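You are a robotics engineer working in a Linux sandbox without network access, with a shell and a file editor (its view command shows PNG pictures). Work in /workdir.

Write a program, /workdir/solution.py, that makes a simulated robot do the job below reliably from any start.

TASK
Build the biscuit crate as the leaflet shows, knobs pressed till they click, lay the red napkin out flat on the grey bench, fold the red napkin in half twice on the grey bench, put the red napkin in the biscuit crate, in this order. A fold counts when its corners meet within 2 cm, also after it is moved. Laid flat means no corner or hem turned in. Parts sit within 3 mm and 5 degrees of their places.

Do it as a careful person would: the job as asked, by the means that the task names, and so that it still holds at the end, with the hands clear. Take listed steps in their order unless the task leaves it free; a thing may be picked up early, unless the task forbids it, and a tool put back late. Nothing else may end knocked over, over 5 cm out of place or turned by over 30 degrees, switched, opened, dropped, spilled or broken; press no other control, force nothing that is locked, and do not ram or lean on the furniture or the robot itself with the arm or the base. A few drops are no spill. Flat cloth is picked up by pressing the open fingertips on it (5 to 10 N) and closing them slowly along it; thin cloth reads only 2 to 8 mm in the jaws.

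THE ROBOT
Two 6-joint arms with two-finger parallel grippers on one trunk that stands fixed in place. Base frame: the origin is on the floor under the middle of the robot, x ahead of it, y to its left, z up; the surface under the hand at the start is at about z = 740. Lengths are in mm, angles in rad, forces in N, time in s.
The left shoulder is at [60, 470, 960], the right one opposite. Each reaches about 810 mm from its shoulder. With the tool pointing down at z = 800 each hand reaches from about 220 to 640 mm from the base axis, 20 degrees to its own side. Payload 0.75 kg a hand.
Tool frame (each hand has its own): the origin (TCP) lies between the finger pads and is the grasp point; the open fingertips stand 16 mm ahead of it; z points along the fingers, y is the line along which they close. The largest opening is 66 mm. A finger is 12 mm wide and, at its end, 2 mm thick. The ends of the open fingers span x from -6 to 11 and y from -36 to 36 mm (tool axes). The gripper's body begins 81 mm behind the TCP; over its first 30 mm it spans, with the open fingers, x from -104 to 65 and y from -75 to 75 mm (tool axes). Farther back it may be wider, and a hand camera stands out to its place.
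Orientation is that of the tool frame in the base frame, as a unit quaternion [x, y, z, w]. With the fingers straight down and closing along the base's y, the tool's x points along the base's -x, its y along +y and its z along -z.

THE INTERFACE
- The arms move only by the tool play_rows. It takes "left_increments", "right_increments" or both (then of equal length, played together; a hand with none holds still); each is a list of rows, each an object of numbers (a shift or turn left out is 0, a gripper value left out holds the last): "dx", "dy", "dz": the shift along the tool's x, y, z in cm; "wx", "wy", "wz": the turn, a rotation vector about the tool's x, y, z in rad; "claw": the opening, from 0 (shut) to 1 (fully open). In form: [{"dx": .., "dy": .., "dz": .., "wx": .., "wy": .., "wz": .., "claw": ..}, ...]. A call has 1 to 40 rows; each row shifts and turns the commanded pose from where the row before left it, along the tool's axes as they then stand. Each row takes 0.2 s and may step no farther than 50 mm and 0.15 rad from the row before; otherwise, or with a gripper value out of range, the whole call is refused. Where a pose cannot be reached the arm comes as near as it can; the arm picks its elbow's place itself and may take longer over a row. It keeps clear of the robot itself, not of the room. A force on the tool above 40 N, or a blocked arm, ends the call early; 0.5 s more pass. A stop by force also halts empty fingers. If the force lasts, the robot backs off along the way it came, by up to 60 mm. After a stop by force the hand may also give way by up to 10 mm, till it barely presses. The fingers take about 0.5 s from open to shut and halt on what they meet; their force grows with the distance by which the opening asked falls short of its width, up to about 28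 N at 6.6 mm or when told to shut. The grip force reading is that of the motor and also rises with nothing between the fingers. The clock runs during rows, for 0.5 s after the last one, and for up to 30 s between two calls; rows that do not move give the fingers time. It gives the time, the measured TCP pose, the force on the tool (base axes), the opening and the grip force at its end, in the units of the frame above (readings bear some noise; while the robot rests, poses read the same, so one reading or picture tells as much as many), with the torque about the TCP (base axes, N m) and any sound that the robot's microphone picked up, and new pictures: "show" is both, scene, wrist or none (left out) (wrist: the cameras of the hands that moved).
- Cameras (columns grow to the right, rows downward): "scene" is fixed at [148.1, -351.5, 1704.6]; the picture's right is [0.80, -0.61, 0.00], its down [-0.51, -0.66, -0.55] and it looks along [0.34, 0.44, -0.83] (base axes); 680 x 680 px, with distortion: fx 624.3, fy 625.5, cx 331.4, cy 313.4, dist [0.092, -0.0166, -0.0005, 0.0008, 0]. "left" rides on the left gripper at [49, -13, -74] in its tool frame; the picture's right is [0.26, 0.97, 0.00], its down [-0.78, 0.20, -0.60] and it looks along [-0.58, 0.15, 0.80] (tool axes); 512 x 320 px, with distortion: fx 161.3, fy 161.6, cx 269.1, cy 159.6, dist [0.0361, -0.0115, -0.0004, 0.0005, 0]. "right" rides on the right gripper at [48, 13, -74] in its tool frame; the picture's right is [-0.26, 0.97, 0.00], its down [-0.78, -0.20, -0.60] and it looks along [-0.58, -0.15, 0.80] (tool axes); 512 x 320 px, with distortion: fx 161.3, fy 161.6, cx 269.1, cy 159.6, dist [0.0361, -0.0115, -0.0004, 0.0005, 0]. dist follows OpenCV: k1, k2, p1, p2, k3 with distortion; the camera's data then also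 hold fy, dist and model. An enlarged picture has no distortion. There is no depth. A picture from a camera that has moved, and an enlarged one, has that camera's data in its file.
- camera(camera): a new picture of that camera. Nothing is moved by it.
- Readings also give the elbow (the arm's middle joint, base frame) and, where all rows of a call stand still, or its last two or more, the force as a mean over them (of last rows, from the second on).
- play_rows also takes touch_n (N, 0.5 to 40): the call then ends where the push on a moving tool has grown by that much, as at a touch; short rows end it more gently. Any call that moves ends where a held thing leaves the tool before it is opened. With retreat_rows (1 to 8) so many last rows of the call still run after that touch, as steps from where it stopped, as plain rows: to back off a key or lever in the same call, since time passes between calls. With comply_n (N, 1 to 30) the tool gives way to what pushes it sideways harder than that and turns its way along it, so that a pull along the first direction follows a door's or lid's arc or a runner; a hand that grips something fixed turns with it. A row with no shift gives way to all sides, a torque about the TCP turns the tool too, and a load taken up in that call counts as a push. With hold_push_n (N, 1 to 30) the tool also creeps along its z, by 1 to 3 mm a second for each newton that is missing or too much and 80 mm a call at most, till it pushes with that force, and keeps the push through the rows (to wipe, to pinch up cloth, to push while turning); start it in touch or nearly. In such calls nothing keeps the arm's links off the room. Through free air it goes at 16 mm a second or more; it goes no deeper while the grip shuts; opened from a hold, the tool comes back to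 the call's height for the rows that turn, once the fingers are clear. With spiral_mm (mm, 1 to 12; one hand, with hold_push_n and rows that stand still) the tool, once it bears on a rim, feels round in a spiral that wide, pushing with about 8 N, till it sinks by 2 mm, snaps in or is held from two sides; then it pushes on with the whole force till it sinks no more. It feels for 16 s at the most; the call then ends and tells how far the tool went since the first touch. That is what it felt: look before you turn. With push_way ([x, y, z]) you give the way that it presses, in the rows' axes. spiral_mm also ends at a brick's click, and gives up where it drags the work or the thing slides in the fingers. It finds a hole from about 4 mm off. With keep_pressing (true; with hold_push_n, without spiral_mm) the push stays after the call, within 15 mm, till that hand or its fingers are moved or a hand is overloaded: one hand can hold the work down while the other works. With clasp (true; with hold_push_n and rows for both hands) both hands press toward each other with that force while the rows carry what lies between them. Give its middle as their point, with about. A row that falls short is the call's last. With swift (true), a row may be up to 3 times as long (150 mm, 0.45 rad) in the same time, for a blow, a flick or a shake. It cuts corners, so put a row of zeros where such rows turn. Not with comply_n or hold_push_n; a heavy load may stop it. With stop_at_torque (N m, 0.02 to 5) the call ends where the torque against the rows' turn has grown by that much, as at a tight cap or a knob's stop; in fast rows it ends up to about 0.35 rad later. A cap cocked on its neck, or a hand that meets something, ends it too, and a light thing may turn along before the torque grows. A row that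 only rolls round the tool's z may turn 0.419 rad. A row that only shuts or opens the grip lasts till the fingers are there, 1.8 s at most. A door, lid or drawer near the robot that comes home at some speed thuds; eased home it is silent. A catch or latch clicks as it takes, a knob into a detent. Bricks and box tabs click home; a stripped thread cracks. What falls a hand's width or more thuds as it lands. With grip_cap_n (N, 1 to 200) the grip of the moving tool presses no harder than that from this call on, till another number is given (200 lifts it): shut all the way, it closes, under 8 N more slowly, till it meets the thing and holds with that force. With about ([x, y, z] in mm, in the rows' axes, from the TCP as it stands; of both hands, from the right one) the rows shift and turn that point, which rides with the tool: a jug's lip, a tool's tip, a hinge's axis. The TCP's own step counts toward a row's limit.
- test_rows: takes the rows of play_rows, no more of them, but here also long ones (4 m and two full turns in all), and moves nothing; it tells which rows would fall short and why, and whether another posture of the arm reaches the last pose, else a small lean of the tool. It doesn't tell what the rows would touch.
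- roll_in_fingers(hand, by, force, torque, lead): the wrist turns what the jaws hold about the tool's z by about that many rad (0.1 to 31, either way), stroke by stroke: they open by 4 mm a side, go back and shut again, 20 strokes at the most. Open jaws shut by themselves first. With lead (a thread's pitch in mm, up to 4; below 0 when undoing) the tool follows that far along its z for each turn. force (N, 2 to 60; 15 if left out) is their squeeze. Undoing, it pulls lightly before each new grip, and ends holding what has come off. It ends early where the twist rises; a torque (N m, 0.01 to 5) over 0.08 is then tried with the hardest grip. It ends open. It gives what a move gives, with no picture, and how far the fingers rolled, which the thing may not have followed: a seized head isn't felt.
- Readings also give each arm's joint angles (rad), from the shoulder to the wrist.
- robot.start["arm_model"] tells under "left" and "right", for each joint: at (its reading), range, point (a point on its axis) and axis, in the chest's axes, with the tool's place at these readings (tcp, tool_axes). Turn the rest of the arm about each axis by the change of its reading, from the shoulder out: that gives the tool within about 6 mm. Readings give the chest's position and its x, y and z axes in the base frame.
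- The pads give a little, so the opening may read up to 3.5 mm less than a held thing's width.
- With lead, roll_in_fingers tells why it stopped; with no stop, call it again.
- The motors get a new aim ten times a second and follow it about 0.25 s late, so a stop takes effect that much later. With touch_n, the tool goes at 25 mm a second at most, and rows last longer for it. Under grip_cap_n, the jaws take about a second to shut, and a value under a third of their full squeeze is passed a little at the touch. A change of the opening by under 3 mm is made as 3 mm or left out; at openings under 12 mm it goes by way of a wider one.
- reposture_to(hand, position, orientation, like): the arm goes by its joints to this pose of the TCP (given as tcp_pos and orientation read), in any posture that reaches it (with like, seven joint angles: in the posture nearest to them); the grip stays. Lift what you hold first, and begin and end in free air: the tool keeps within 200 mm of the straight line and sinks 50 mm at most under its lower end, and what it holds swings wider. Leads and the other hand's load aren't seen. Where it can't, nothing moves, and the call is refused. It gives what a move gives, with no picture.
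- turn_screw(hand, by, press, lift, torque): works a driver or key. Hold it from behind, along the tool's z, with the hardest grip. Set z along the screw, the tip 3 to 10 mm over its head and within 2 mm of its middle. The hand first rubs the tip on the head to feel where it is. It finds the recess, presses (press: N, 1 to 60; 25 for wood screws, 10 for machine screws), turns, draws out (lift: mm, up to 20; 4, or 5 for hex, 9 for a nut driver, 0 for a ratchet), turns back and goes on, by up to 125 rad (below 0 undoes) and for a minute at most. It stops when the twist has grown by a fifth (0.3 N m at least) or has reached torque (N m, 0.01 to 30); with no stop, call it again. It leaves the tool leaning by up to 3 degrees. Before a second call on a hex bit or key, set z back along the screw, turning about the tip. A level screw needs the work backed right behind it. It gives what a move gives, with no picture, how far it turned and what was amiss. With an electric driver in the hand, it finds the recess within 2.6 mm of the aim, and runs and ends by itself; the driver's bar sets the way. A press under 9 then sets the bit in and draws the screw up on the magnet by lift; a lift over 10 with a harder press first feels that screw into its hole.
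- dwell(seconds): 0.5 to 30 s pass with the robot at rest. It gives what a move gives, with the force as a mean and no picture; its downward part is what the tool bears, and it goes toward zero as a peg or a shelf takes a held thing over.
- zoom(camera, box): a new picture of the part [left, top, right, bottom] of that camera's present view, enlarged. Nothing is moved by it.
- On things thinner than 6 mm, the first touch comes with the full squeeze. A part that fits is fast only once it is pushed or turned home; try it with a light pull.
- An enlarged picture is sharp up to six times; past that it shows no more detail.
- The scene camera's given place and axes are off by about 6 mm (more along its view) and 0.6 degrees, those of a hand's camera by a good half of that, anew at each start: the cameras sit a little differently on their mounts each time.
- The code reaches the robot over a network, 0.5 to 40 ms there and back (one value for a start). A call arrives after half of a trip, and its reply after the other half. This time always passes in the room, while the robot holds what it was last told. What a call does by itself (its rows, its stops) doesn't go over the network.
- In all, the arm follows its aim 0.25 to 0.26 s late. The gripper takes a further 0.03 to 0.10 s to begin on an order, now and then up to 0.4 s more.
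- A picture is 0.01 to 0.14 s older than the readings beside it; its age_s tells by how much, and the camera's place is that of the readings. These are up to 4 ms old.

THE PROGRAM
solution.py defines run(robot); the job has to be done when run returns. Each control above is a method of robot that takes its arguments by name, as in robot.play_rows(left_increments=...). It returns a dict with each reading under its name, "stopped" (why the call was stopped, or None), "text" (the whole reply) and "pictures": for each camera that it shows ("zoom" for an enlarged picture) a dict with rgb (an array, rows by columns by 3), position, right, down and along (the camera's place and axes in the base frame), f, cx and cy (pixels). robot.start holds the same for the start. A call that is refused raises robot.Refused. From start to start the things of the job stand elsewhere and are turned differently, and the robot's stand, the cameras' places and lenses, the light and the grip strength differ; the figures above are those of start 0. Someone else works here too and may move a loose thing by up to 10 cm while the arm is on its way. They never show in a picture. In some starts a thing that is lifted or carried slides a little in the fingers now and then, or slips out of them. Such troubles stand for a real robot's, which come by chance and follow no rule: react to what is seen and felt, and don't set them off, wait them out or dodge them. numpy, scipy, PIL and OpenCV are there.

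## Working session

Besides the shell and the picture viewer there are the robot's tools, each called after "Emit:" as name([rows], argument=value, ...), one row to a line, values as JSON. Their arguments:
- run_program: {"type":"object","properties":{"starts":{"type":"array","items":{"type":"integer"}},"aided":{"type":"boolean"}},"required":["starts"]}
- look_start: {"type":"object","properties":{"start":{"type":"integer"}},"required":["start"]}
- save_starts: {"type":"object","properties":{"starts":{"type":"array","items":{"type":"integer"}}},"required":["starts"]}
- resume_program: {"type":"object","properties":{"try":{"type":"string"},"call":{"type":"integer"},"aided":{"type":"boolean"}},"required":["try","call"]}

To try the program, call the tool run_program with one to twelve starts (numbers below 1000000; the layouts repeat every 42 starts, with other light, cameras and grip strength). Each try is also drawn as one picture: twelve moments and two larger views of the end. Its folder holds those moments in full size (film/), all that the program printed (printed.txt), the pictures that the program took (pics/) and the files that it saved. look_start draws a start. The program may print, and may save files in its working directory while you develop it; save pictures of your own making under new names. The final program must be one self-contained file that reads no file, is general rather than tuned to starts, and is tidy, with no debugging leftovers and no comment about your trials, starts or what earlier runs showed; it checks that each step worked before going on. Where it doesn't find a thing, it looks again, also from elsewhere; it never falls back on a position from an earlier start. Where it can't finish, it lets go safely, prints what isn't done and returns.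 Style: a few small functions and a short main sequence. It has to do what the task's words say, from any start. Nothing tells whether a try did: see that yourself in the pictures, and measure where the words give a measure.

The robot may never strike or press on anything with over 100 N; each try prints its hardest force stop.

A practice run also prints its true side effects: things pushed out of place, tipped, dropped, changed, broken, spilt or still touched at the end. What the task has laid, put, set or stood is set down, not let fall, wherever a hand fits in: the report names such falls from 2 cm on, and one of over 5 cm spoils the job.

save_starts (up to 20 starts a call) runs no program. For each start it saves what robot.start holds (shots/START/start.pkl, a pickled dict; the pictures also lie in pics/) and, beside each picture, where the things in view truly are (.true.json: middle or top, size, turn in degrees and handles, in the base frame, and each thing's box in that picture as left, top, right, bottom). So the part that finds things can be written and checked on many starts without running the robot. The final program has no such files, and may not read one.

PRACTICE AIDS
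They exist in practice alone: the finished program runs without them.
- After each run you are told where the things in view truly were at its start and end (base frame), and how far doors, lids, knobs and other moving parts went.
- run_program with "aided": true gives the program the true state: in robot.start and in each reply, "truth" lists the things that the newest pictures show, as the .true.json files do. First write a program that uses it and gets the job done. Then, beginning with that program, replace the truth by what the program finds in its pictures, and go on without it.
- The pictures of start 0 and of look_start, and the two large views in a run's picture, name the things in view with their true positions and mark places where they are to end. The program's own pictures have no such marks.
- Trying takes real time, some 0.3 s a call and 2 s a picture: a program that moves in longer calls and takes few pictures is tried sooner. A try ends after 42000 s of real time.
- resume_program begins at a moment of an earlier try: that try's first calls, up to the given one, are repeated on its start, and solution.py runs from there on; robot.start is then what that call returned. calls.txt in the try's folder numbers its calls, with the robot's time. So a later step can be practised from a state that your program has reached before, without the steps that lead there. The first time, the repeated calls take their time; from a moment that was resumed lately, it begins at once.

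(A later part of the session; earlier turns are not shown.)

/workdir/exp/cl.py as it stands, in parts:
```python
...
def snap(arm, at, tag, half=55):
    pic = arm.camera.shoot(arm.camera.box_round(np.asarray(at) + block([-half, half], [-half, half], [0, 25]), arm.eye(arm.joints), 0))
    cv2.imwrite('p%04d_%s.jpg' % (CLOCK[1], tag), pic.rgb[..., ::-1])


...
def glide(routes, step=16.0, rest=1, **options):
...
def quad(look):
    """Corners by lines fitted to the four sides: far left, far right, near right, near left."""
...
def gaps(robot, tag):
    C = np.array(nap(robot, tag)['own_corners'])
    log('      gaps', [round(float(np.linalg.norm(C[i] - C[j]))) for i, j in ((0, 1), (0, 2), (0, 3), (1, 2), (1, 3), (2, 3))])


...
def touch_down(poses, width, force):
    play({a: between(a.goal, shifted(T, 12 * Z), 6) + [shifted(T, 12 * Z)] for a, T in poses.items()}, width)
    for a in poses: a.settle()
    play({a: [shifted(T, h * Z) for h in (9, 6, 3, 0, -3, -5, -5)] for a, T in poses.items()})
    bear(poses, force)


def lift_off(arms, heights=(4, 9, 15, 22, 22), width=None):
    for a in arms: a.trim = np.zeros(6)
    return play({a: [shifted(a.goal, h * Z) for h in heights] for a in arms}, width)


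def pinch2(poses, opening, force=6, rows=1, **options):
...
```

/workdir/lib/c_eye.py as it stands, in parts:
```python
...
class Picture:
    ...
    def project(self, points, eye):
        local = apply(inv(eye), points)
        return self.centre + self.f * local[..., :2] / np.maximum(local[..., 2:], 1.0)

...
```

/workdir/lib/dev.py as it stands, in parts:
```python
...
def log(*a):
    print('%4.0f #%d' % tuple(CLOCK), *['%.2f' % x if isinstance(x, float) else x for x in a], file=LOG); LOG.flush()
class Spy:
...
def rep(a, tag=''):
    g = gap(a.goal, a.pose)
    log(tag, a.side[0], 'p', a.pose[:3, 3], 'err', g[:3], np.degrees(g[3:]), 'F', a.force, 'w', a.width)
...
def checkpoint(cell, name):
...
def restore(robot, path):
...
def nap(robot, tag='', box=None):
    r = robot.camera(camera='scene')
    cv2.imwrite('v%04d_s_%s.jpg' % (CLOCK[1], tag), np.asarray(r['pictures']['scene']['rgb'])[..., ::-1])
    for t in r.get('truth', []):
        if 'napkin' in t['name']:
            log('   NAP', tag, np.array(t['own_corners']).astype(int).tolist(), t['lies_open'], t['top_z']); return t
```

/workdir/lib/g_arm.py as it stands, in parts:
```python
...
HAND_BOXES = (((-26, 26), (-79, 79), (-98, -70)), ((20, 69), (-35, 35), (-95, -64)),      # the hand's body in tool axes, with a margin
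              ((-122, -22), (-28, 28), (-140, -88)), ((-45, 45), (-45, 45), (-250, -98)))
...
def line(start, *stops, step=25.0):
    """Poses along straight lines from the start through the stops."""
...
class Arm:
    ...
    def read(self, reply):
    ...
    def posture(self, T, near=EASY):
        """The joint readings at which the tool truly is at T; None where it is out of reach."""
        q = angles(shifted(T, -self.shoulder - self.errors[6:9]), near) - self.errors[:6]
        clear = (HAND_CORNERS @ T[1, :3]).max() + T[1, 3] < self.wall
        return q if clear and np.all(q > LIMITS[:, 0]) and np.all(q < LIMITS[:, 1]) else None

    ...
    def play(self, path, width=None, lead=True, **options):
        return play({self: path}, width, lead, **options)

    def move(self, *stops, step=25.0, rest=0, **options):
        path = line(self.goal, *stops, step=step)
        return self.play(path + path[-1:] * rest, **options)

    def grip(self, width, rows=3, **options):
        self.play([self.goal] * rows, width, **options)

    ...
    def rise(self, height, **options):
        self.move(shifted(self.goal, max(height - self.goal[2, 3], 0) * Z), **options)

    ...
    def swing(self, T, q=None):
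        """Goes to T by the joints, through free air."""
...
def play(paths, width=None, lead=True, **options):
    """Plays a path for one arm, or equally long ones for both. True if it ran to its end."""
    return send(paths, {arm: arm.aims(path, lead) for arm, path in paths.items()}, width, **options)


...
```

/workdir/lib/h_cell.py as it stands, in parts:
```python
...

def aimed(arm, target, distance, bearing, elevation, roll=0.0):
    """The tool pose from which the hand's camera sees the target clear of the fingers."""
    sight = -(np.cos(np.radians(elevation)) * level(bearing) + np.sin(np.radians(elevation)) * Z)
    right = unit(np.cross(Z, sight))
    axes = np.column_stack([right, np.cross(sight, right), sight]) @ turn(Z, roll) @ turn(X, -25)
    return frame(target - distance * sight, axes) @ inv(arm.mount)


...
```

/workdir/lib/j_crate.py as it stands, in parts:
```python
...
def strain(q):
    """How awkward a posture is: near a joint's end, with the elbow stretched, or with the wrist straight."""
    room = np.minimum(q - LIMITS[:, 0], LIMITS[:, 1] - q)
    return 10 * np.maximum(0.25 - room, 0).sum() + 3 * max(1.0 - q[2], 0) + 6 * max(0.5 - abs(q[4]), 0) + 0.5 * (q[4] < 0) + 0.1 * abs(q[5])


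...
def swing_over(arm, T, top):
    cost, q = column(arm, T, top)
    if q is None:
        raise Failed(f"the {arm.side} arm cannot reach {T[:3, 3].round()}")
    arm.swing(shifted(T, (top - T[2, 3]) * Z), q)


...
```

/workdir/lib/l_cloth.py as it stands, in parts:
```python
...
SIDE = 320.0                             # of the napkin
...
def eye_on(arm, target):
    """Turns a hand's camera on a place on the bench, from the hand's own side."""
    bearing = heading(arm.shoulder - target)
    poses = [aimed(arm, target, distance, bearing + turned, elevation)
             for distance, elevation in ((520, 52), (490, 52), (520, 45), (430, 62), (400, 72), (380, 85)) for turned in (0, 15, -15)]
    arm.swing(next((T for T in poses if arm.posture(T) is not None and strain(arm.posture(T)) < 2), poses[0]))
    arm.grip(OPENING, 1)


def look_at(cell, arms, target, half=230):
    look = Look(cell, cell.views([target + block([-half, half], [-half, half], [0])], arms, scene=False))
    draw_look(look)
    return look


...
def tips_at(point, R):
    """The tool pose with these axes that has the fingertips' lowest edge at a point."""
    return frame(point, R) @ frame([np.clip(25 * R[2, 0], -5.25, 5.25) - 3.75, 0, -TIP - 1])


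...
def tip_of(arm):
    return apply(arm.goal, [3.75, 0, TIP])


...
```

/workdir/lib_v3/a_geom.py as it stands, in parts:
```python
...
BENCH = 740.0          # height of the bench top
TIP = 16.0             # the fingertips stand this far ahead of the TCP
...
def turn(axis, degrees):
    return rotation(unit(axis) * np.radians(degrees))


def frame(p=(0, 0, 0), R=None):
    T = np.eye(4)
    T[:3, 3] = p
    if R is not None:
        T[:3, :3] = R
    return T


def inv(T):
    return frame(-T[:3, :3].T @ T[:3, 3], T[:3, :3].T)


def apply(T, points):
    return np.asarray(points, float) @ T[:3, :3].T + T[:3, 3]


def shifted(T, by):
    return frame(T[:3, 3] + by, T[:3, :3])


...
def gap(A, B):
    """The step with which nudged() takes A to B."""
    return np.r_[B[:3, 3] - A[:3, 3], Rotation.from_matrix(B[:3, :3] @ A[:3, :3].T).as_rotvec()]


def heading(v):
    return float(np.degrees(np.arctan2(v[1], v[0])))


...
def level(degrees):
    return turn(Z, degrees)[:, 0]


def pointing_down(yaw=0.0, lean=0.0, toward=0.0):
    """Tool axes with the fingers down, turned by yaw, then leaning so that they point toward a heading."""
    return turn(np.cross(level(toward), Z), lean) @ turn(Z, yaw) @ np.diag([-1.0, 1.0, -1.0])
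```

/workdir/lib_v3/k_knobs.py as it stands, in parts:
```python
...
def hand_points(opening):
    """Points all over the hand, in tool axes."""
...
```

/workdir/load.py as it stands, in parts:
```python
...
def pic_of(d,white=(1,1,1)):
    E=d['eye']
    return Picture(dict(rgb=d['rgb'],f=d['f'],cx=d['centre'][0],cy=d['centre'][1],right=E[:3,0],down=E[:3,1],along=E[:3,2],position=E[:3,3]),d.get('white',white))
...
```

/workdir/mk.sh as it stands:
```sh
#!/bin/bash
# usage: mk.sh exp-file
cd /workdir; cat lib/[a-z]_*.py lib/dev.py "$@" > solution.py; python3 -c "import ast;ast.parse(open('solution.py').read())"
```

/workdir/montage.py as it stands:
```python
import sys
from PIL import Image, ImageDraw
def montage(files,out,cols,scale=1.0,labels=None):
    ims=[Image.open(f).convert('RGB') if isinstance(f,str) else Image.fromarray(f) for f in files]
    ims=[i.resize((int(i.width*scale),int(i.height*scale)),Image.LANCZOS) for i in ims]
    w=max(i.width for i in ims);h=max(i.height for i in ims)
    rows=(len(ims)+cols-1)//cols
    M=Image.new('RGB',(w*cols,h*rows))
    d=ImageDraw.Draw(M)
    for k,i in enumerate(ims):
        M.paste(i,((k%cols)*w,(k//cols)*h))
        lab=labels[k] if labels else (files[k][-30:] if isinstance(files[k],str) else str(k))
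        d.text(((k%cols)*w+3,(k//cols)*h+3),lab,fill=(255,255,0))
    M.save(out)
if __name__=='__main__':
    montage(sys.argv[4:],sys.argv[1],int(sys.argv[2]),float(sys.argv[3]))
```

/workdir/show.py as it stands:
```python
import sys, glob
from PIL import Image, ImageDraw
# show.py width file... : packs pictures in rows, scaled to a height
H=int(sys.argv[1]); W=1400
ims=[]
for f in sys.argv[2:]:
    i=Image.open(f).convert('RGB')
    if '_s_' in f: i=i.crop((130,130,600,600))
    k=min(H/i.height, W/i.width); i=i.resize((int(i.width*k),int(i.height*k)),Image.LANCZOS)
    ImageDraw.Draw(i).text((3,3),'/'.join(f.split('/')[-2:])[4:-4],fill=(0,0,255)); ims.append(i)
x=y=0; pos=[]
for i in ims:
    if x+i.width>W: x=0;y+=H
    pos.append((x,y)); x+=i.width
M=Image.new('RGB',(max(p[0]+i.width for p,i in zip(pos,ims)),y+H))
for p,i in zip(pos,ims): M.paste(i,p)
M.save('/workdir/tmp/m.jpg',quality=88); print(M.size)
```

View /workdir/tmp/m.jpg

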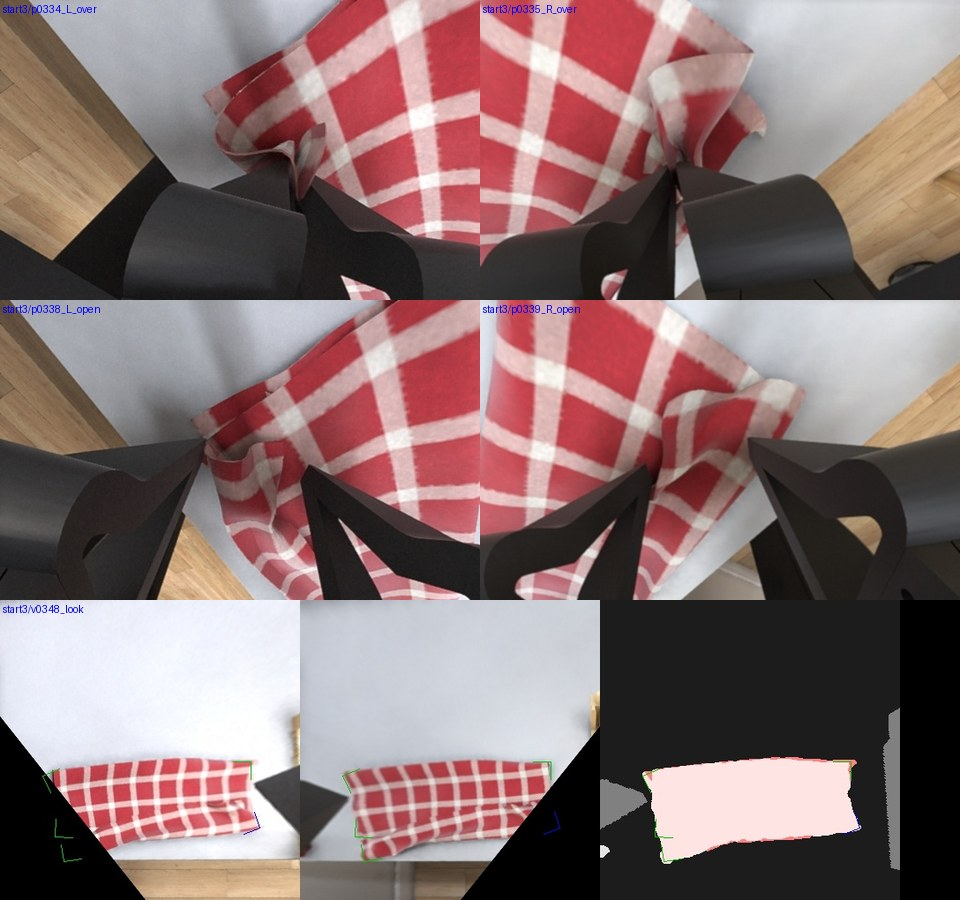

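```bash
cd /workdir; sed -i 's/^def aimed(arm, target, distance, bearing, elevation, roll=0.0):/def aimed(arm, target, distance, bearing, elevation, roll=0.0, off=25.0):/; s/@ turn(Z, roll) @ turn(X, -25)/@ turn(Z, roll) @ turn(X, -off)/' lib/h_cell.py
python3 - <<'E'
import re
s=open('lib/l_cloth.py').read()
s=s.replace("""    poses = [aimed(arm, target, distance, bearing + turned, elevation)
             for distance, elevation in ((520, 52), (490, 52),""","""    poses = [aimed(arm, target, distance, bearing + turned, elevation, 0, 20)
             for distance, elevation in ((560, 56), (520, 52), (490, 52),""")
open('lib/l_cloth.py','w').write(s)
E
cat > exp/cl2.py <<'E'


def apart(A, B):
    """How far two hands at these poses keep from each other."""
    boxes = np.array(HAND_BOXES, float)
    def least(A, B):
        p = apply(inv(B) @ A, SHUT_HAND)[:, None]
        return np.linalg.norm(np.maximum(np.maximum(boxes[..., 0] - p, p - boxes[..., 1]), 0), axis=2).min()
    return min(least(A, B), least(B, A))


SHUT_HAND = hand_points(10)


def pad_pose(spot, along, lean=0.0, flip=0):
    """Open fingertips on a spot, closing along a heading."""
    return tips_at(np.r_[spot[:2], BENCH + 1], turn(Z, along - 90) @ turn(Y, lean) @ pointing_down(flip))


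def comfy(arm, point, R):
    """A tool pose with the fingertips at a point and axes near R, leaning toward the shoulder as far as the arm needs."""
    axis = np.cross(level(heading(point - arm.shoulder)), Z)
    def cost(lean):
        q = arm.posture(pose(lean), arm.q)
        return np.inf if q is None else strain(q) + (lean / 55) ** 2
    pose = lambda lean: frame(point, turn(axis, lean) @ R) @ frame([-3.75, 0, -TIP])
    return pose(min(range(0, 81, 4), key=cost))


def tip_frame(arm):
    return arm.goal @ frame([3.75, 0, TIP])


def carry_bar(cell, stops, bar, tips, step=12, **options):
    """Moves both hands as if joined by a bar. tips: their fingertips in the bar's frame."""
    routes = {a: [comfy(a, (B @ T)[:3, 3], (B @ T)[:3, :3]) for B in stops] for a, T in tips.items()}
    if len(tips) == 2: log('  apart', [round(apart(*p)) for p in zip(*routes.values())], 'leans', [[round(np.degrees(np.arccos(-T[2, 2]))) for T in r] for r in routes.values()])
    return glide(routes, step=step, **options)


def brush(end, toward, length=160):
    """Poses of the bar that lay what hangs from it down, ending at a place."""
    k = length / 160
    return [frame(np.r_[end[:2], BENCH] - back * k * level(toward) + up * Z, turn(Z, toward)) for back, up in ((175, length + 28), (170, length - 5), (130, 0.82 * length), (75, 0.53 * length), (25, 35), (0, 8))]


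def side_view(arm, target, bearings, elevation=22, distance=210):
    for b in bearings:
        for e in (elevation, elevation + 10, elevation + 20):
            T = aimed(arm, np.array(target, float), distance, b, e)
            if arm.posture(T) is not None and apply(T, hand_points(66))[:, 2].min() > BENCH + 15:
                arm.swing(shifted(T, 60 * Z)) if arm.posture(shifted(T, 60 * Z)) is not None else arm.swing(T)
                arm.move(T, width=66); log('side view', b, e); return
    log('NO SIDE VIEW')
E
cat > exp/n11.py <<'E'


def run(robot):
    robot = Spy(robot)
    cell = restore(robot, '/workdir/runs/026_start3/flat.pkl'); L, R = cell.arms
    target = np.array([430, 0, BENCH])
    eye_on(R, target); eye_on(L, target)
    Q = quad(look_at(cell, [L, R], target)); nap(robot, 'flat')
    mids = {L: (Q[0] + Q[3]) / 2, R: (Q[1] + Q[2]) / 2}
    along = heading(Q[0] + Q[1] - Q[2] - Q[3]); across = level(along + 90); c = Q.mean(0)
    mids = {L: c + ((mids[L] - c) @ across - 14) * across, R: c + ((mids[R] - c) @ across + 14) * across}
    poses = {a: pad_pose(mids[a], along, 0, f) for a, f in ((L, 180), (R, 0))}
    log(mids[L], mids[R], along, poses[L][:3, 0], poses[R][:3, 0])
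    for a in (L, R): swing_over(a, poses[a], BENCH + 110)
    if not pinch2(poses, 52, 2.5, grip_cap_n=40): return
    bar = frame((mids[L] + mids[R]) / 2, turn(Z, along + 180))
    tips = {a: inv(bar) @ frame(mids[a], poses[a][:3, :3]) for a in (L, R)}
    end = np.array([415, -45, 0]) + 80 * level(150)
    stops = brush(end, 150)
    carry_bar(cell, [shifted(bar, 90 * Z), shifted(bar, 188 * Z), stops[0]], bar, tips, rest=4); gaps(robot, 'hang')
    carry_bar(cell, stops[1:], bar, tips, step=10); gaps(robot, 'laid')
    play({a: [a.goal] * 4 for a in (L, R)}, 30)
    play({a: [shifted(a.goal, k * (35 * level(150) + 20 * Z)) for k in np.linspace(0.15, 1, 7)] for a in (L, R)})
    play({a: [shifted(a.goal, k * 100 * Z) for k in np.linspace(0.2, 1, 5)] for a in (L, R)})
    target = np.array([415, -45, BENCH])
    eye_on(R, target); eye_on(L, target)
    look_at(cell, [L, R], target)
    gaps(robot, 'fold1')
    checkpoint(cell, 'fold1')
E
./mk.sh exp/cl.py exp/cl2.py exp/n11.py
```

```text
(no output)
```

Emit:
resume_program(try="026_start3", call=341, aided=true)

```text
start 3: the program crashed; ended at 545 s after 18 calls; force stops 0; side effects: napkin is still touched; picture: runs/031_start3/film.png
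truly, at the start (base frame, mm): crate base middle [493.0, 64.0, 779.0], turned -78.0 degrees; green fir side middle [475.0, 405.0, 773.0], turned 0.0 degrees; red star side middle [475.0, 370.0, 773.0], turned 0.0 degrees; cream arched side middle [475.0, 335.0, 784.0], turned 0.0 degrees; green fir side middle [475.0, 300.0, 773.0], turned 0.0 degrees; handle rail middle [475.0, 486.0, 781.0], turned 0.0 degrees; handle rail middle [475.0, 443.0, 781.0], turned 0.0 degrees; red corner knob middle [303.0, 489.0, 759.0], turned -78.0 degrees; red corner knob middle [277.0, 421.0, 752.0], turned 149.0 degrees; red corner knob middle [320.0, 347.0, 759.0], turned -102.0 degrees; red corner knob middle [268.0, 248.0, 750.0], turned -119.0 degrees; red napkin middle [428.0, -245.0, 756.0], its own corners [[388.0, -284.0, 741.0], [329.0, -239.0, 754.0], [415.0, -145.0, 741.0], [532.0, -329.0, 741.0]], 35% lying open; grey bench top [645.0, 30.0, 740.0], turned 90.0 degrees; biscuit crate top [493.0, 64.0, 749.0], turned -78.0 degrees; crate parts board middle [450.0, 390.0, 750.0], turned -90.0 degrees
truly, at the end (base frame, mm): crate base middle [366.0, -367.0, 779.0], turned -87.0 degrees; green fir side middle [475.0, 405.0, 773.0], turned 0.0 degrees; red star side middle [475.0, 370.0, 773.0], turned 0.0 degrees; cream arched side middle [475.0, 335.0, 784.0], turned 0.0 degrees; green fir side middle [475.0, 300.0, 773.0], turned 0.0 degrees; handle rail middle [475.0, 486.0, 781.0], turned 0.0 degrees; handle rail middle [475.0, 443.0, 781.0], turned 0.0 degrees; red corner knob middle [303.0, 489.0, 759.0], turned -78.0 degrees; red corner knob middle [277.0, 421.0, 752.0], turned 149.0 degrees; red corner knob middle [320.0, 347.0, 759.0], turned -102.0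 degrees; red corner knob middle [268.0, 248.0, 750.0], turned -119.0 degrees; red napkin middle [499.0, -91.0, 854.0], its own corners [[568.0, 59.0, 791.0], [419.0, -230.0, 805.0], [404.0, -222.0, 765.0], [563.0, 45.0, 783.0]], 14% lying open; grey bench top [645.0, 30.0, 740.0], turned 90.0 degrees; biscuit crate leaflet middle [806.0, 117.0, 873.0], turned -82.0 degrees; crate parts board middle [450.0, 390.0, 750.0], turned -90.0 degrees
Traceback (most recent call last):
  File "solution.py", line 1836, in run
    carry_bar(cell, stops[1:], bar, tips, step=10); gaps(robot, 'laid')
    ~~~~~~~~~^^^^^^^^^^^^^^^^^^^^^^^^^^^^^^^^^^^^^
  File "solution.py", line 1799, in carry_bar
    return glide(routes, step=step, **options)
  File "solution.py", line 1601, in glide
    return play({arm: path[1:] + path[-1:] * rest for arm, path in paths.items()}, **options)
  File "solution.py", line 655, in play
    return send(paths, {arm: arm.aims(path, lead) for arm, path in paths.items()}, width, **options)
                             ~~~~~~~~^^^^^^^^^^^^
  File "solution.py", line 575, in aims
    raise Failed(f"the {self.side} arm cannot reach {path[-1][:3, 3].round()}")
<run_path>.Failed: the right arm cannot reach [ 268. -139.  764.]
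```

```bash
cd /workdir; d=runs/031_start3; cat $d/log.txt; tail -3 $d/calls.txt | cut -c1-300;  python3 show.py 300 $d/v0*.jpg; cat load.py
```

```text
 516 #347   quad [ 594.7  194.2  601.7 -140.5  289.3 -159.4  263.4  164.5] [334.8 312.9 324.9 332.7]
 516 #348    NAP flat [[588, 191, 742], [595, -132, 753], [304, -156, 741], [267, 156, 741]] 0.95 756.00
 516 #348 [425.9 165.1 741. ] [ 448.6 -135.6  741. ] 4.32 [ 0.1 -1.   0. ] [-0.1  1.   0. ]
 530 #355  press l p [427.1 169.1 756.6] err [ 1.5  0.3 -0.1] [-0.2 -0.2  0.2] F [ 5.1 -4.4 11.8] w 51.60
 530 #355  press r p [ 449.3 -139.7  755.7] err [ 0.4 -0.3 -0.1] [-0.1 -0.1  0.1] F [ 3.9  2.4 12. ] w 52.00
 537 #357 PINCH 52 2.50 {'grip_cap_n': 40} [2.2, 6.1] [2.2, 1.9]
 537 #357   apart [171, 171, 186] leans [[0, 0, 40], [0, 0, 4]]
 544 #359    NAP hang [[568, 59, 791], [419, -230, 805], [404, -222, 765], [563, 45, 783]] 0.14 946.00
 544 #359       gaps [325, 326, 17, 43, 311, 311]
 544 #359   apart [185, 183, 197, 216, 171] leans [[36, 24, 8, 0, 0], [4, 4, 16, 28, 0]]
357 536.8 s play_rows
358 544.5 s play_rows
359 544.5 s camera
(1200, 600)
import glob
for _f in sorted(glob.glob('/workdir/lib/[a-z]_*.py')):
    exec(compile(open(_f).read(), _f, 'exec'))
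import pickle, json, time
from PIL import Image
from montage import montage
np.set_printoptions(precision=2, suppress=True, linewidth=200, legacy="1.25")
def pic_of(d,white=(1,1,1)):
    E=d['eye']
    return Picture(dict(rgb=d['rgb'],f=d['f'],cx=d['centre'][0],cy=d['centre'][1],right=E[:3,0],down=E[:3,1],along=E[:3,2],position=E[:3,3]),d.get('white',white))
def overlay(pic,eye,things,up=1,others=()):
    im=cv2.resize(pic.rgb,None,fx=up,fy=up,interpolation=cv2.INTER_CUBIC).copy()
    for t in things:
        pts,px,n,free=visible_edges(t,list(things)+list(others),pic,eye,False)
        for p,f in zip(px,free):
            x,y=(p*up).astype(int); im[y:y+1+(up>1),x:x+1+(up>1)]=(0,255,255) if f else (0,0,255)
    return im
def rectify(pic,eye,T,origin,u,v,ur,vr,k=12,grid=2):
    us=np.arange(ur[0],ur[1],1/k); vs=np.arange(vr[1],vr[0],-1/k)
    P=np.array(origin,float)+us[None,:,None]*np.array(u)+vs[:,None,None]*np.array(v)
    px=(pic.project(apply(T,P),eye)-0.5).astype(np.float32)
    im=cv2.remap(pic.rgb,px,None,cv2.INTER_CUBIC).copy()
    for a in range(int(np.ceil(ur[0])),int(ur[1])+1):
        if a%grid: continue
        x=int((a-ur[0])*k)
        for b in range(int(np.ceil(vr[0])),int(vr[1])+1):
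            if b%grid: continue
            y=int((vr[1]-b)*k); cv2.circle(im,(x,y),1 if (a%10==0 or b%10==0) else 0,(0,0,255),-1)
        if a%(5*grid)==0 or grid<=2 and a%4==0: cv2.putText(im,str(a),(x-8,im.shape[0]-4),0,0.35,(0,0,0),1)
    for b in range(int(np.ceil(vr[0])),int(vr[1])+1):
        if b%(5*grid)==0 or grid<=2 and b%4==0: cv2.putText(im,str(b),(1,int((vr[1]-b)*k)+3),0,0.35,(0,0,0),1)
    return im
```

View /workdir/tmp/m.jpg

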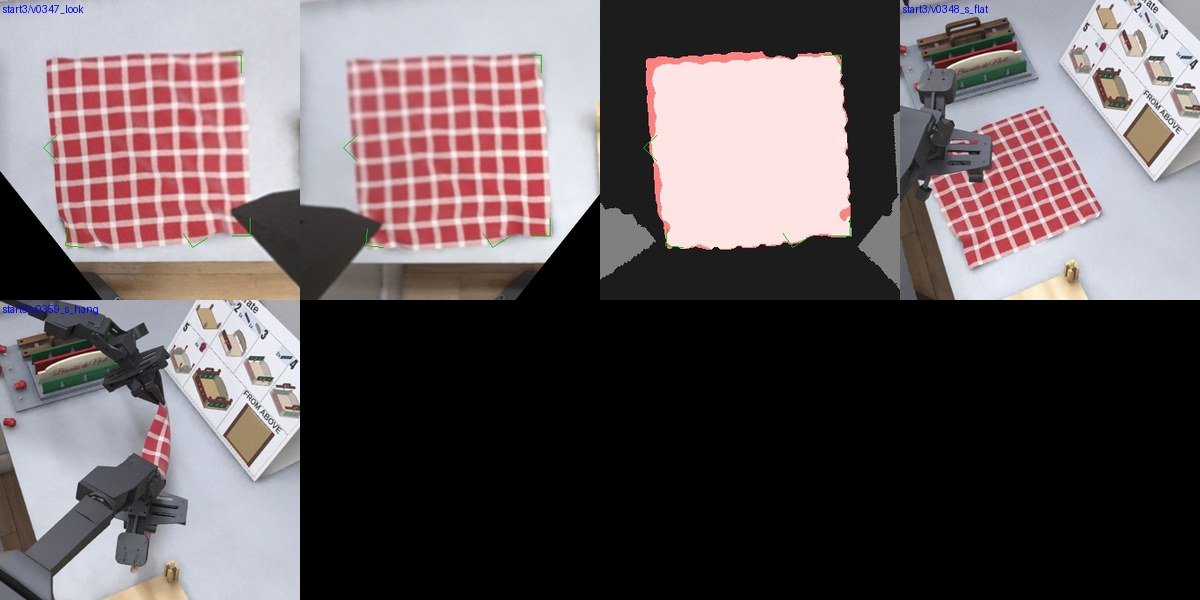

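```bash
cd /workdir; cat >> exp/cl2.py <<'E'


def drag(cell, arm, spot, by, force=1.0, yaw=0, opening=0, top=3):
    pose = comfy(arm, np.r_[spot[:2], BENCH + top], pointing_down(yaw))
    if np.linalg.norm(tip_of(arm)[:2] - spot[:2]) > 60: swing_over(arm, pose, BENCH + 90)
    touch_down({arm: pose}, opening, force)
    start = arm.pose; rep(arm, ' press')
    arm.play(line(arm.goal, shifted(arm.goal, np.r_[by[:2], 0]), step=3) + [shifted(arm.goal, np.r_[by[:2], 0])])
    rep(arm, ' dragged'); log('   moved', gap(start, arm.pose)[:3], 'of', by)
    arm.goal = shifted(arm.goal, gap(arm.goal, arm.pose)[:3] * [1, 1, 0])
    lift_off([arm], (2, 5, 10, 20, 35))
E
cat > exp/n12.py <<'E'


def run(robot):
    robot = Spy(robot)
    cell = restore(robot, '/workdir/runs/029_start3/fold1.pkl'); L, R = cell.arms
    A = np.array
    gaps(robot, 'start')
    drag(cell, R, A([432, -128]), A([5, -20]), 0); gaps(robot, 'R1'); R.rise(850); eye_on(R, A([380, 0, BENCH]))
    drag(cell, L, A([420, 160]), A([15, -5]), 0); gaps(robot, 'L1'); L.rise(850); eye_on(L, A([380, 0, BENCH]))
    look_at(cell, [L, R], A([380, 0, BENCH]))
    drag(cell, L, A([320, 150]), A([-20, 0]), 0); gaps(robot, 'back')
    drag(cell, L, A([420, 150]), A([0, 20]), 3); gaps(robot, 'L2');  L.rise(850); eye_on(L, A([380, 0, BENCH]))
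    look_at(cell, [L, R], A([380, 0, BENCH]))
E
./mk.sh exp/cl.py exp/cl2.py exp/n12.py
```

```text
(no output)
```

Emit:
resume_program(try="029_start3", call=367, aided=true)

```text
start 3: the program ran to its end; ended at 620 s after 46 calls; force stops 0; side effects: none; picture: runs/032_start3/film.png
truly, at the start (base frame, mm): crate base middle [493.0, 64.0, 779.0], turned -78.0 degrees; green fir side middle [475.0, 405.0, 773.0], turned 0.0 degrees; red star side middle [475.0, 370.0, 773.0], turned 0.0 degrees; cream arched side middle [475.0, 335.0, 784.0], turned 0.0 degrees; green fir side middle [475.0, 300.0, 773.0], turned 0.0 degrees; handle rail middle [475.0, 486.0, 781.0], turned 0.0 degrees; handle rail middle [475.0, 443.0, 781.0], turned 0.0 degrees; red corner knob middle [303.0, 489.0, 759.0], turned -78.0 degrees; red corner knob middle [277.0, 421.0, 752.0], turned 149.0 degrees; red corner knob middle [320.0, 347.0, 759.0], turned -102.0 degrees; red corner knob middle [268.0, 248.0, 750.0], turned -119.0 degrees; red napkin middle [428.0, -245.0, 756.0], its own corners [[388.0, -284.0, 741.0], [329.0, -239.0, 754.0], [415.0, -145.0, 741.0], [532.0, -329.0, 741.0]], 35% lying open; grey bench top [645.0, 30.0, 740.0], turned 90.0 degrees; biscuit crate top [493.0, 64.0, 749.0], turned -78.0 degrees; crate parts board middle [450.0, 390.0, 750.0], turned -90.0 degrees
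truly, at the end (base frame, mm): crate base middle [366.0, -367.0, 779.0], turned -87.0 degrees; green fir side middle [475.0, 405.0, 773.0], turned 0.0 degrees; red star side middle [475.0, 370.0, 773.0], turned 0.0 degrees; cream arched side middle [475.0, 335.0, 784.0], turned 0.0 degrees; green fir side middle [475.0, 300.0, 773.0], turned 0.0 degrees; handle rail middle [475.0, 486.0, 781.0], turned 0.0 degrees; handle rail middle [475.0, 443.0, 781.0], turned 0.0 degrees; red corner knob middle [303.0, 489.0, 759.0], turned -78.0 degrees; red corner knob middle [277.0, 421.0, 752.0], turned 149.0 degrees; red corner knob middle [320.0, 347.0, 759.0], turned -102.0 degrees; red corner knob middle [268.0, 248.0, 750.0], turned -119.0 degrees; red napkin middle [379.0, 13.0, 742.0], its own corners [[449.0, 188.0, 744.0], [454.0, -140.0, 753.0], [452.0, -158.0, 741.0], [461.0, 173.0, 741.0]], 51% lying open; grey bench top [645.0, 30.0, 740.0], turned 90.0 degrees; biscuit crate top [366.0, -367.0, 749.0], turned -87.0 degrees
```

```bash
cd /workdir; d=$(ls -d runs/*|tail -1); cat $d/log.txt; python3 show.py 330 $d/v0*look.jpg
```

```text
   0 #368    NAP start [[435, 181, 742], [448, -143, 755], [447, -165, 741], [452, 163, 741]] 0.53 755.00
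   0 #368       gaps [325, 346, 25, 26, 306, 328]
 568 #373  press r p [ 437.  -128.3  756.2] err [ 1.3 -0.3 -0.1] [ 0.  -0.3 -0.2] F [0.7 0.1 7.6] w 0.00
 570 #374  dragged r p [ 440.3 -147.9  757.2] err [-0.4  0.1  0.8] [ 0.1 -0.3  0.2] F [11.5  8.  -5. ] w 0.00
 570 #374    moved [  3.3 -19.7   0.9] of [  5 -20]
 572 #376    NAP R1 [[444, 172, 742], [449, -156, 753], [447, -174, 741], [456, 158, 741]] 0.52 753.00
 572 #376       gaps [328, 346, 18, 22, 314, 332]
 584 #384  press l p [424.2 160.2 757. ] err [0.5 0.2 0. ] [-0.1 -0.3  0.1] F [-3.1  2.3  7.1] w 0.00
 586 #385  dragged l p [438.5 155.2 757.1] err [-0.2  0.2  0.1] [0.  0.  0.1] F [-9.8  7.7  2.5] w 0.00
 586 #385    moved [14.3 -5.1  0.1] of [15 -5]
 588 #387    NAP L1 [[459, 165, 744], [449, -156, 753], [447, -174, 741], [470, 150, 741]] 0.51 753.00
 588 #387       gaps [321, 339, 19, 22, 307, 325]
 601 #397  press l p [324.9 149.4 758.2] err [ 1.1 -0.6 -0. ] [-0.2 -0.4 -0.2] F [-2.2  2.8  6.5] w 0.00
 603 #398  dragged l p [304.2 149.4 759.3] err [ 0.5 -0.6  1. ] [-0.3 -0.3 -0.1] F [ 7.4 -7.8 -4.7] w 0.00
 603 #398    moved [-20.6   0.1   1.1] of [-20   0]
 604 #400    NAP back [[450, 171, 744], [449, -156, 753], [447, -174, 741], [461, 156, 741]] 0.52 753.00
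 604 #400       gaps [327, 345, 19, 22, 312, 330]
 612 #405  press l p [424.2 150.5 757.1] err [ 0.4  0.5 -0.1] [-0.2 -0.3 -0.1] F [ 0.2 -0.3 12.3] w 0.00
 614 #406  dragged l p [423.1 168.9 757. ] err [-0.6 -1.1 -0.2] [ 0.  -0.1  0.1] F [ 8.7 -8.9 -2.8] w 0.00
 614 #406    moved [-1.1 18.4 -0.1] of [ 0 20]
 616 #408    NAP L2 [[449, 188, 744], [454, -140, 753], [452, -158, 741], [461, 173, 741]] 0.51 753.00
 616 #408       gaps [328, 346, 19, 22, 313, 331]
(990, 660)
```

View /workdir/tmp/m.jpg

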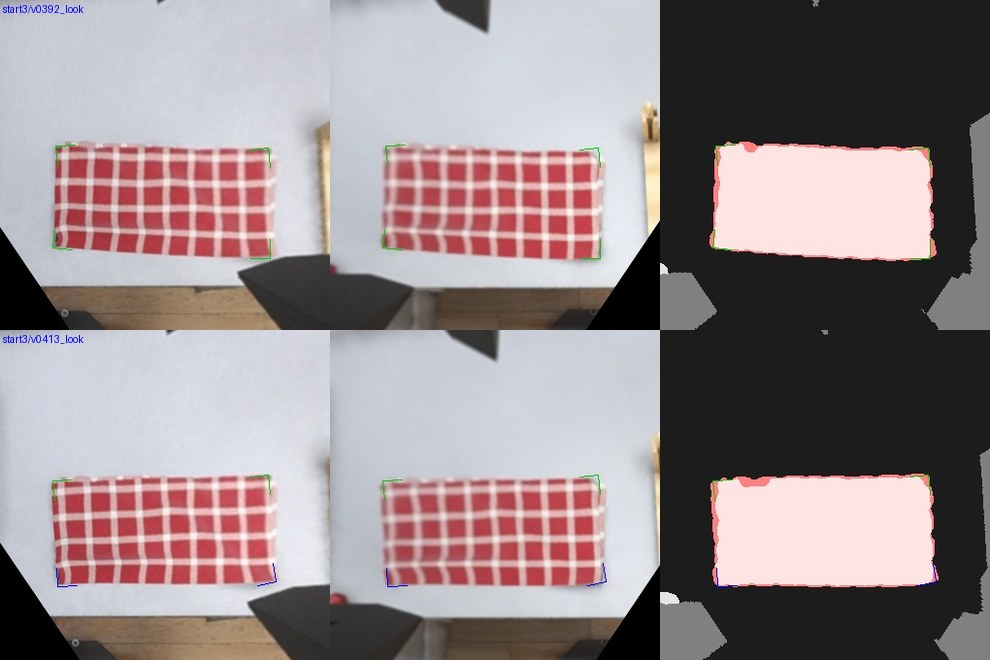

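```bash
cd /workdir; cat > t17.py <<'E'
exec(open('load.py').read())
vs=pickle.load(open('runs/031_start3/v0347_look.pkl','rb'))
ims=[]
for d in vs:
    p=pic_of(d); print(p.size,p.f)
    k=1.6
    xs=np.arange(630,230,-1/k); ys=np.arange(215,-185,-1/k)
    P=np.stack(np.broadcast_arrays(xs[:,None],ys[None,:],741.),-1)
    ims.append(cv2.remap(p.rgb,(p.project(P,d['eye'])-0.5).astype(np.float32),None,cv2.INTER_CUBIC))
Image.fromarray(np.hstack(ims)).save('tmp/a.png')
E
python3 t17.py
```

```text
[512 320] 255.8
[512 320] 255.8
```

View /workdir/tmp/a.png

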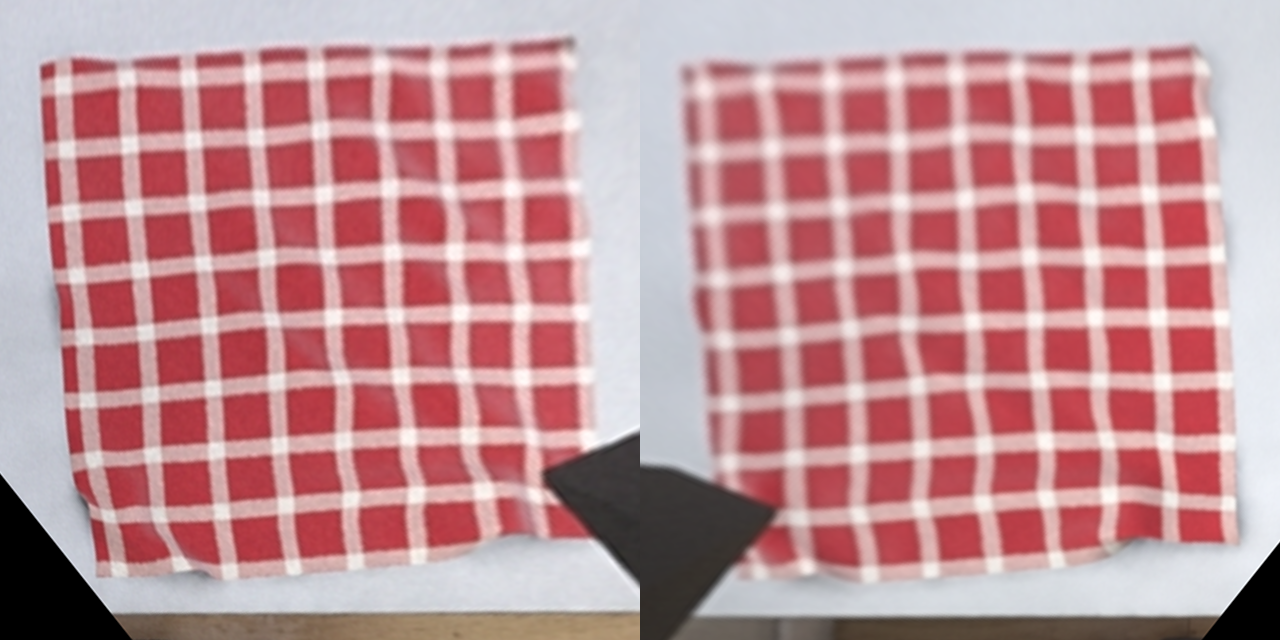

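```bash
cd /workdir; cat > exp/n13.py <<'E'


def run(robot):
    robot = Spy(robot)
    cell = restore(robot, '/workdir/runs/029_start3/fold1.pkl'); L, R = cell.arms
    A = np.array
    side_view(L, [440, -70, BENCH + 15], (75, 85, 95), 22, 230)
    for tag, y, opening, force, cap in (('a', -20, 52, 2.5, 40), ('b', -105, 62, 6, 40), ('c', -60, 40, 2.5, 40)):
        pose = pad_pose(A([436, y]), 90, 0, 180)
        log(pose[:3, 0])
        swing_over(R, pose, BENCH + 90)
        touch_down({R: pose}, opening, force); rep(R, 'press')
        for k in range(3):
            R.grip(0, 2, lead=False, grip_cap_n=cap); log('w', R.width, R.force)
        snap(L, tip_of(R), tag + 'shut', 50)
        lift_off([R], (4, 9, 15, 22, 32, 45, 45), width=0); log('w up', R.width)
        snap(L, tip_of(R) - 25 * Z, tag + 'up', 70); gaps(robot, tag)
        touch_down({R: pose}, 0, 2); R.play([R.goal] * 6, np.r_[np.linspace(14, opening + 4, 5), opening + 4], lead=False); lift_off([R], (4, 10, 20, 35, 50, 80))
        snap(L, pose[:3, 3] - 15 * Z, tag + 'after', 70); gaps(robot, tag)
E
./mk.sh exp/cl.py exp/cl2.py exp/n13.py
```

```text
(no output)
```

Emit:
resume_program(try="029_start3", call=367, aided=true)

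```text
start 3: the program ran to its end; ended at 641 s after 62 calls; force stops 0; side effects: none; picture: runs/033_start3/film.png
truly, at the start (base frame, mm): crate base middle [493.0, 64.0, 779.0], turned -78.0 degrees; green fir side middle [475.0, 405.0, 773.0], turned 0.0 degrees; red star side middle [475.0, 370.0, 773.0], turned 0.0 degrees; cream arched side middle [475.0, 335.0, 784.0], turned 0.0 degrees; green fir side middle [475.0, 300.0, 773.0], turned 0.0 degrees; handle rail middle [475.0, 486.0, 781.0], turned 0.0 degrees; handle rail middle [475.0, 443.0, 781.0], turned 0.0 degrees; red corner knob middle [303.0, 489.0, 759.0], turned -78.0 degrees; red corner knob middle [277.0, 421.0, 752.0], turned 149.0 degrees; red corner knob middle [320.0, 347.0, 759.0], turned -102.0 degrees; red corner knob middle [268.0, 248.0, 750.0], turned -119.0 degrees; red napkin middle [428.0, -245.0, 756.0], its own corners [[388.0, -284.0, 741.0], [329.0, -239.0, 754.0], [415.0, -145.0, 741.0], [532.0, -329.0, 741.0]], 35% lying open; grey bench top [645.0, 30.0, 740.0], turned 90.0 degrees; biscuit crate top [493.0, 64.0, 749.0], turned -78.0 degrees; crate parts board middle [450.0, 390.0, 750.0], turned -90.0 degrees
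truly, at the end (base frame, mm): crate base middle [366.0, -367.0, 779.0], turned -87.0 degrees; green fir side middle [475.0, 405.0, 773.0], turned 0.0 degrees; red star side middle [475.0, 370.0, 773.0], turned 0.0 degrees; cream arched side middle [475.0, 335.0, 784.0], turned 0.0 degrees; green fir side middle [475.0, 300.0, 773.0], turned 0.0 degrees; handle rail middle [475.0, 486.0, 781.0], turned 0.0 degrees; handle rail middle [475.0, 443.0, 781.0], turned 0.0 degrees; red corner knob middle [303.0, 489.0, 759.0], turned -78.0 degrees; red corner knob middle [277.0, 421.0, 752.0], turned 149.0 degrees; red corner knob middle [320.0, 347.0, 759.0], turned -102.0 degrees; red corner knob middle [268.0, 248.0, 750.0], turned -119.0 degrees; red napkin middle [394.0, -14.0, 744.0], its own corners [[492.0, 132.0, 742.0], [464.0, -118.0, 759.0], [459.0, -181.0, 741.0], [470.0, 140.0, 741.0]], 47% lying open; grey bench top [645.0, 30.0, 740.0], turned 90.0 degrees; biscuit crate top [366.0, -367.0, 749.0], turned -87.0 degrees; biscuit crate leaflet middle [806.0, 117.0, 873.0], turned -82.0 degrees; crate parts board middle [450.0, 390.0, 750.0], turned -90.0 degrees
```

```bash
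cd /workdir; d=$(ls -d runs/*|tail -1); cat $d/log.txt; python3 show.py 280 $d/p0*.jpg
```

```text
 563 #369 side view 75 22
 563 #369 [ 1. -0.  0.]
 572 #374 press r p [433.6 -19.9 756.5] err [ 1.4  0.1 -0.1] [ 0.3 -0.3  0.1] F [-7.8 -7.2  9.6] w 52.00
 578 #375 w 7.30 [-0.7 -1.5  9.4]
 578 #376 w 7.30 [-1.5 -0.9  9.9]
 579 #377 w 7.30 [-2.4 -1.5  8.8]
 581 #379 w up 1.90
 581 #381    NAP a [[486, 134, 742], [463, -104, 753], [450, -162, 742], [460, 157, 741]] 0.48 803.00
 581 #381       gaps [239, 298, 35, 60, 261, 319]
 592 #389    NAP a [[484, 147, 741], [453, -137, 753], [447, -167, 741], [460, 160, 741]] 0.49 758.00
 592 #389       gaps [286, 316, 27, 33, 297, 327]
 592 #389 [ 1. -0.  0.]
 600 #394 press r p [ 433.2 -105.3  756.4] err [ 0.9 -0.3 -0.2] [ 0.  -0.3  0.1] F [-5.  -4.2 13.1] w 61.90
 603 #395 w 11.20 [-6.7 -4.4 13.1]
 604 #396 w 11.20 [-6.5 -5.3 13.5]
 604 #397 w 11.20 [-6.2 -5.6 12.7]
 606 #399 w up 10.80
 606 #401    NAP b [[492, 129, 743], [441, -129, 789], [469, -129, 762], [470, 139, 741]] 0.43 808.00
 606 #401       gaps [267, 260, 24, 39, 274, 269]
 617 #409    NAP b [[492, 129, 743], [456, -141, 754], [464, -168, 741], [470, 139, 741]] 0.46 764.00
 617 #409       gaps [273, 298, 24, 31, 281, 307]
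 617 #409 [ 1. -0.  0.]
 624 #414 press r p [432.6 -59.7 756.4] err [0.3 0.3 0. ] [ 0.2 -0.4 -0.1] F [-7.2 -6.2  8.4] w 39.90
 627 #415 w 1.80 [-9.3 -8.6  8.7]
 628 #416 w 1.80 [-7.7 -8.8  8.4]
 628 #417 w 1.80 [-7.4 -8.7  8.1]
 630 #419 w up 1.80
 630 #421    NAP c [[492, 131, 743], [460, -102, 755], [461, -174, 741], [470, 139, 741]] 0.46 803.00
 630 #421       gaps [235, 307, 23, 73, 242, 313]
 641 #429    NAP c [[492, 132, 742], [464, -118, 759], [459, -181, 741], [470, 140, 741]] 0.47 765.00
 641 #429       gaps [252, 315, 23, 66, 259, 321]
(1344, 840)
```

View /workdir/tmp/m.jpg

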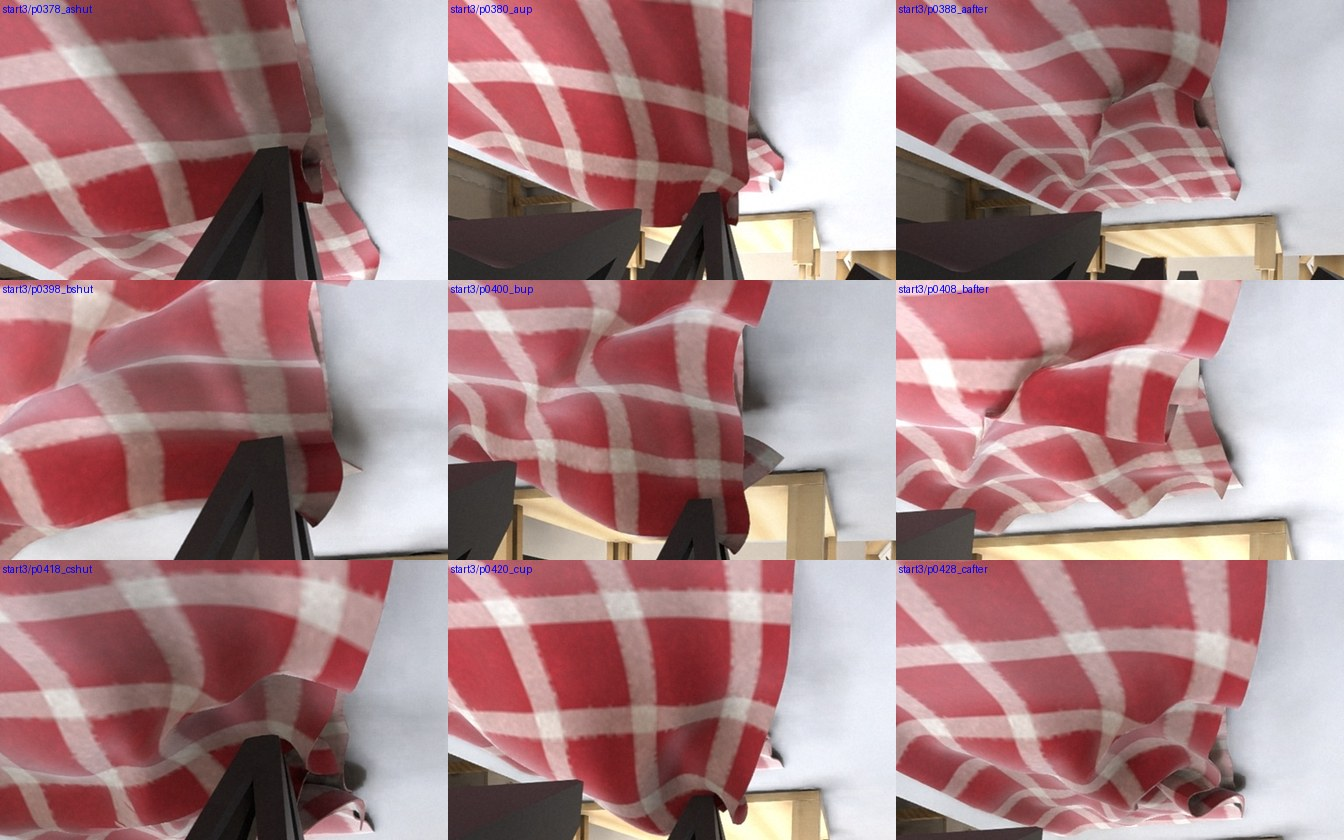

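```bash
cd /workdir; d=runs/030_start3; grep -E "PINCH|NAP" $d/log.txt;  python3 show.py 400 $d/p0*bothL*.jpg $d/p0*scoopR2*.jpg
```

```text
 573 #375 PINCH scoopR 60 4 {'grip_cap_n': 200} [12.2] [11.8]
 573 #377    NAP scoopR [[441, 171, 742], [439, -106, 814], [440, -152, 741], [456, 154, 741]] 0.49 814.00
 584 #385    NAP scoopRafter [[449, 137, 743], [449, -163, 752], [443, -202, 743], [464, 118, 741]] 0.49 758.00
 598 #393 PINCH bothL 56 6 {'grip_cap_n': 10} [2.7] [2.2]
 598 #395    NAP bothL [[446, 99, 792], [451, -154, 752], [449, -199, 749], [460, 92, 802]] 0.45 808.00
 609 #403    NAP bothLafter [[465, 109, 760], [443, -133, 752], [438, -176, 748], [452, 134, 752]] 0.47 778.00
 627 #412 PINCH alongR 56 6 {'grip_cap_n': 10} [13.5] [13.0]
 627 #414    NAP alongR [[482, 110, 758], [464, -97, 752], [456, -153, 748], [468, 123, 753]] 0.45 803.00
 639 #422    NAP alongRafter [[487, 99, 758], [462, -119, 753], [449, -172, 749], [473, 113, 754]] 0.45 765.00
 656 #432 PINCH scoopR2 60 4 {'grip_cap_n': 12} [13.0] [2.5]
 656 #434    NAP scoopR2 [[484, 100, 759], [432, -153, 753], [382, -178, 741], [470, 113, 754]] 0.42 812.00
 668 #442    NAP scoopR2after [[484, 100, 759], [432, -148, 752], [400, -192, 741], [470, 113, 754]] 0.44 769.00
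(1280, 800)
```

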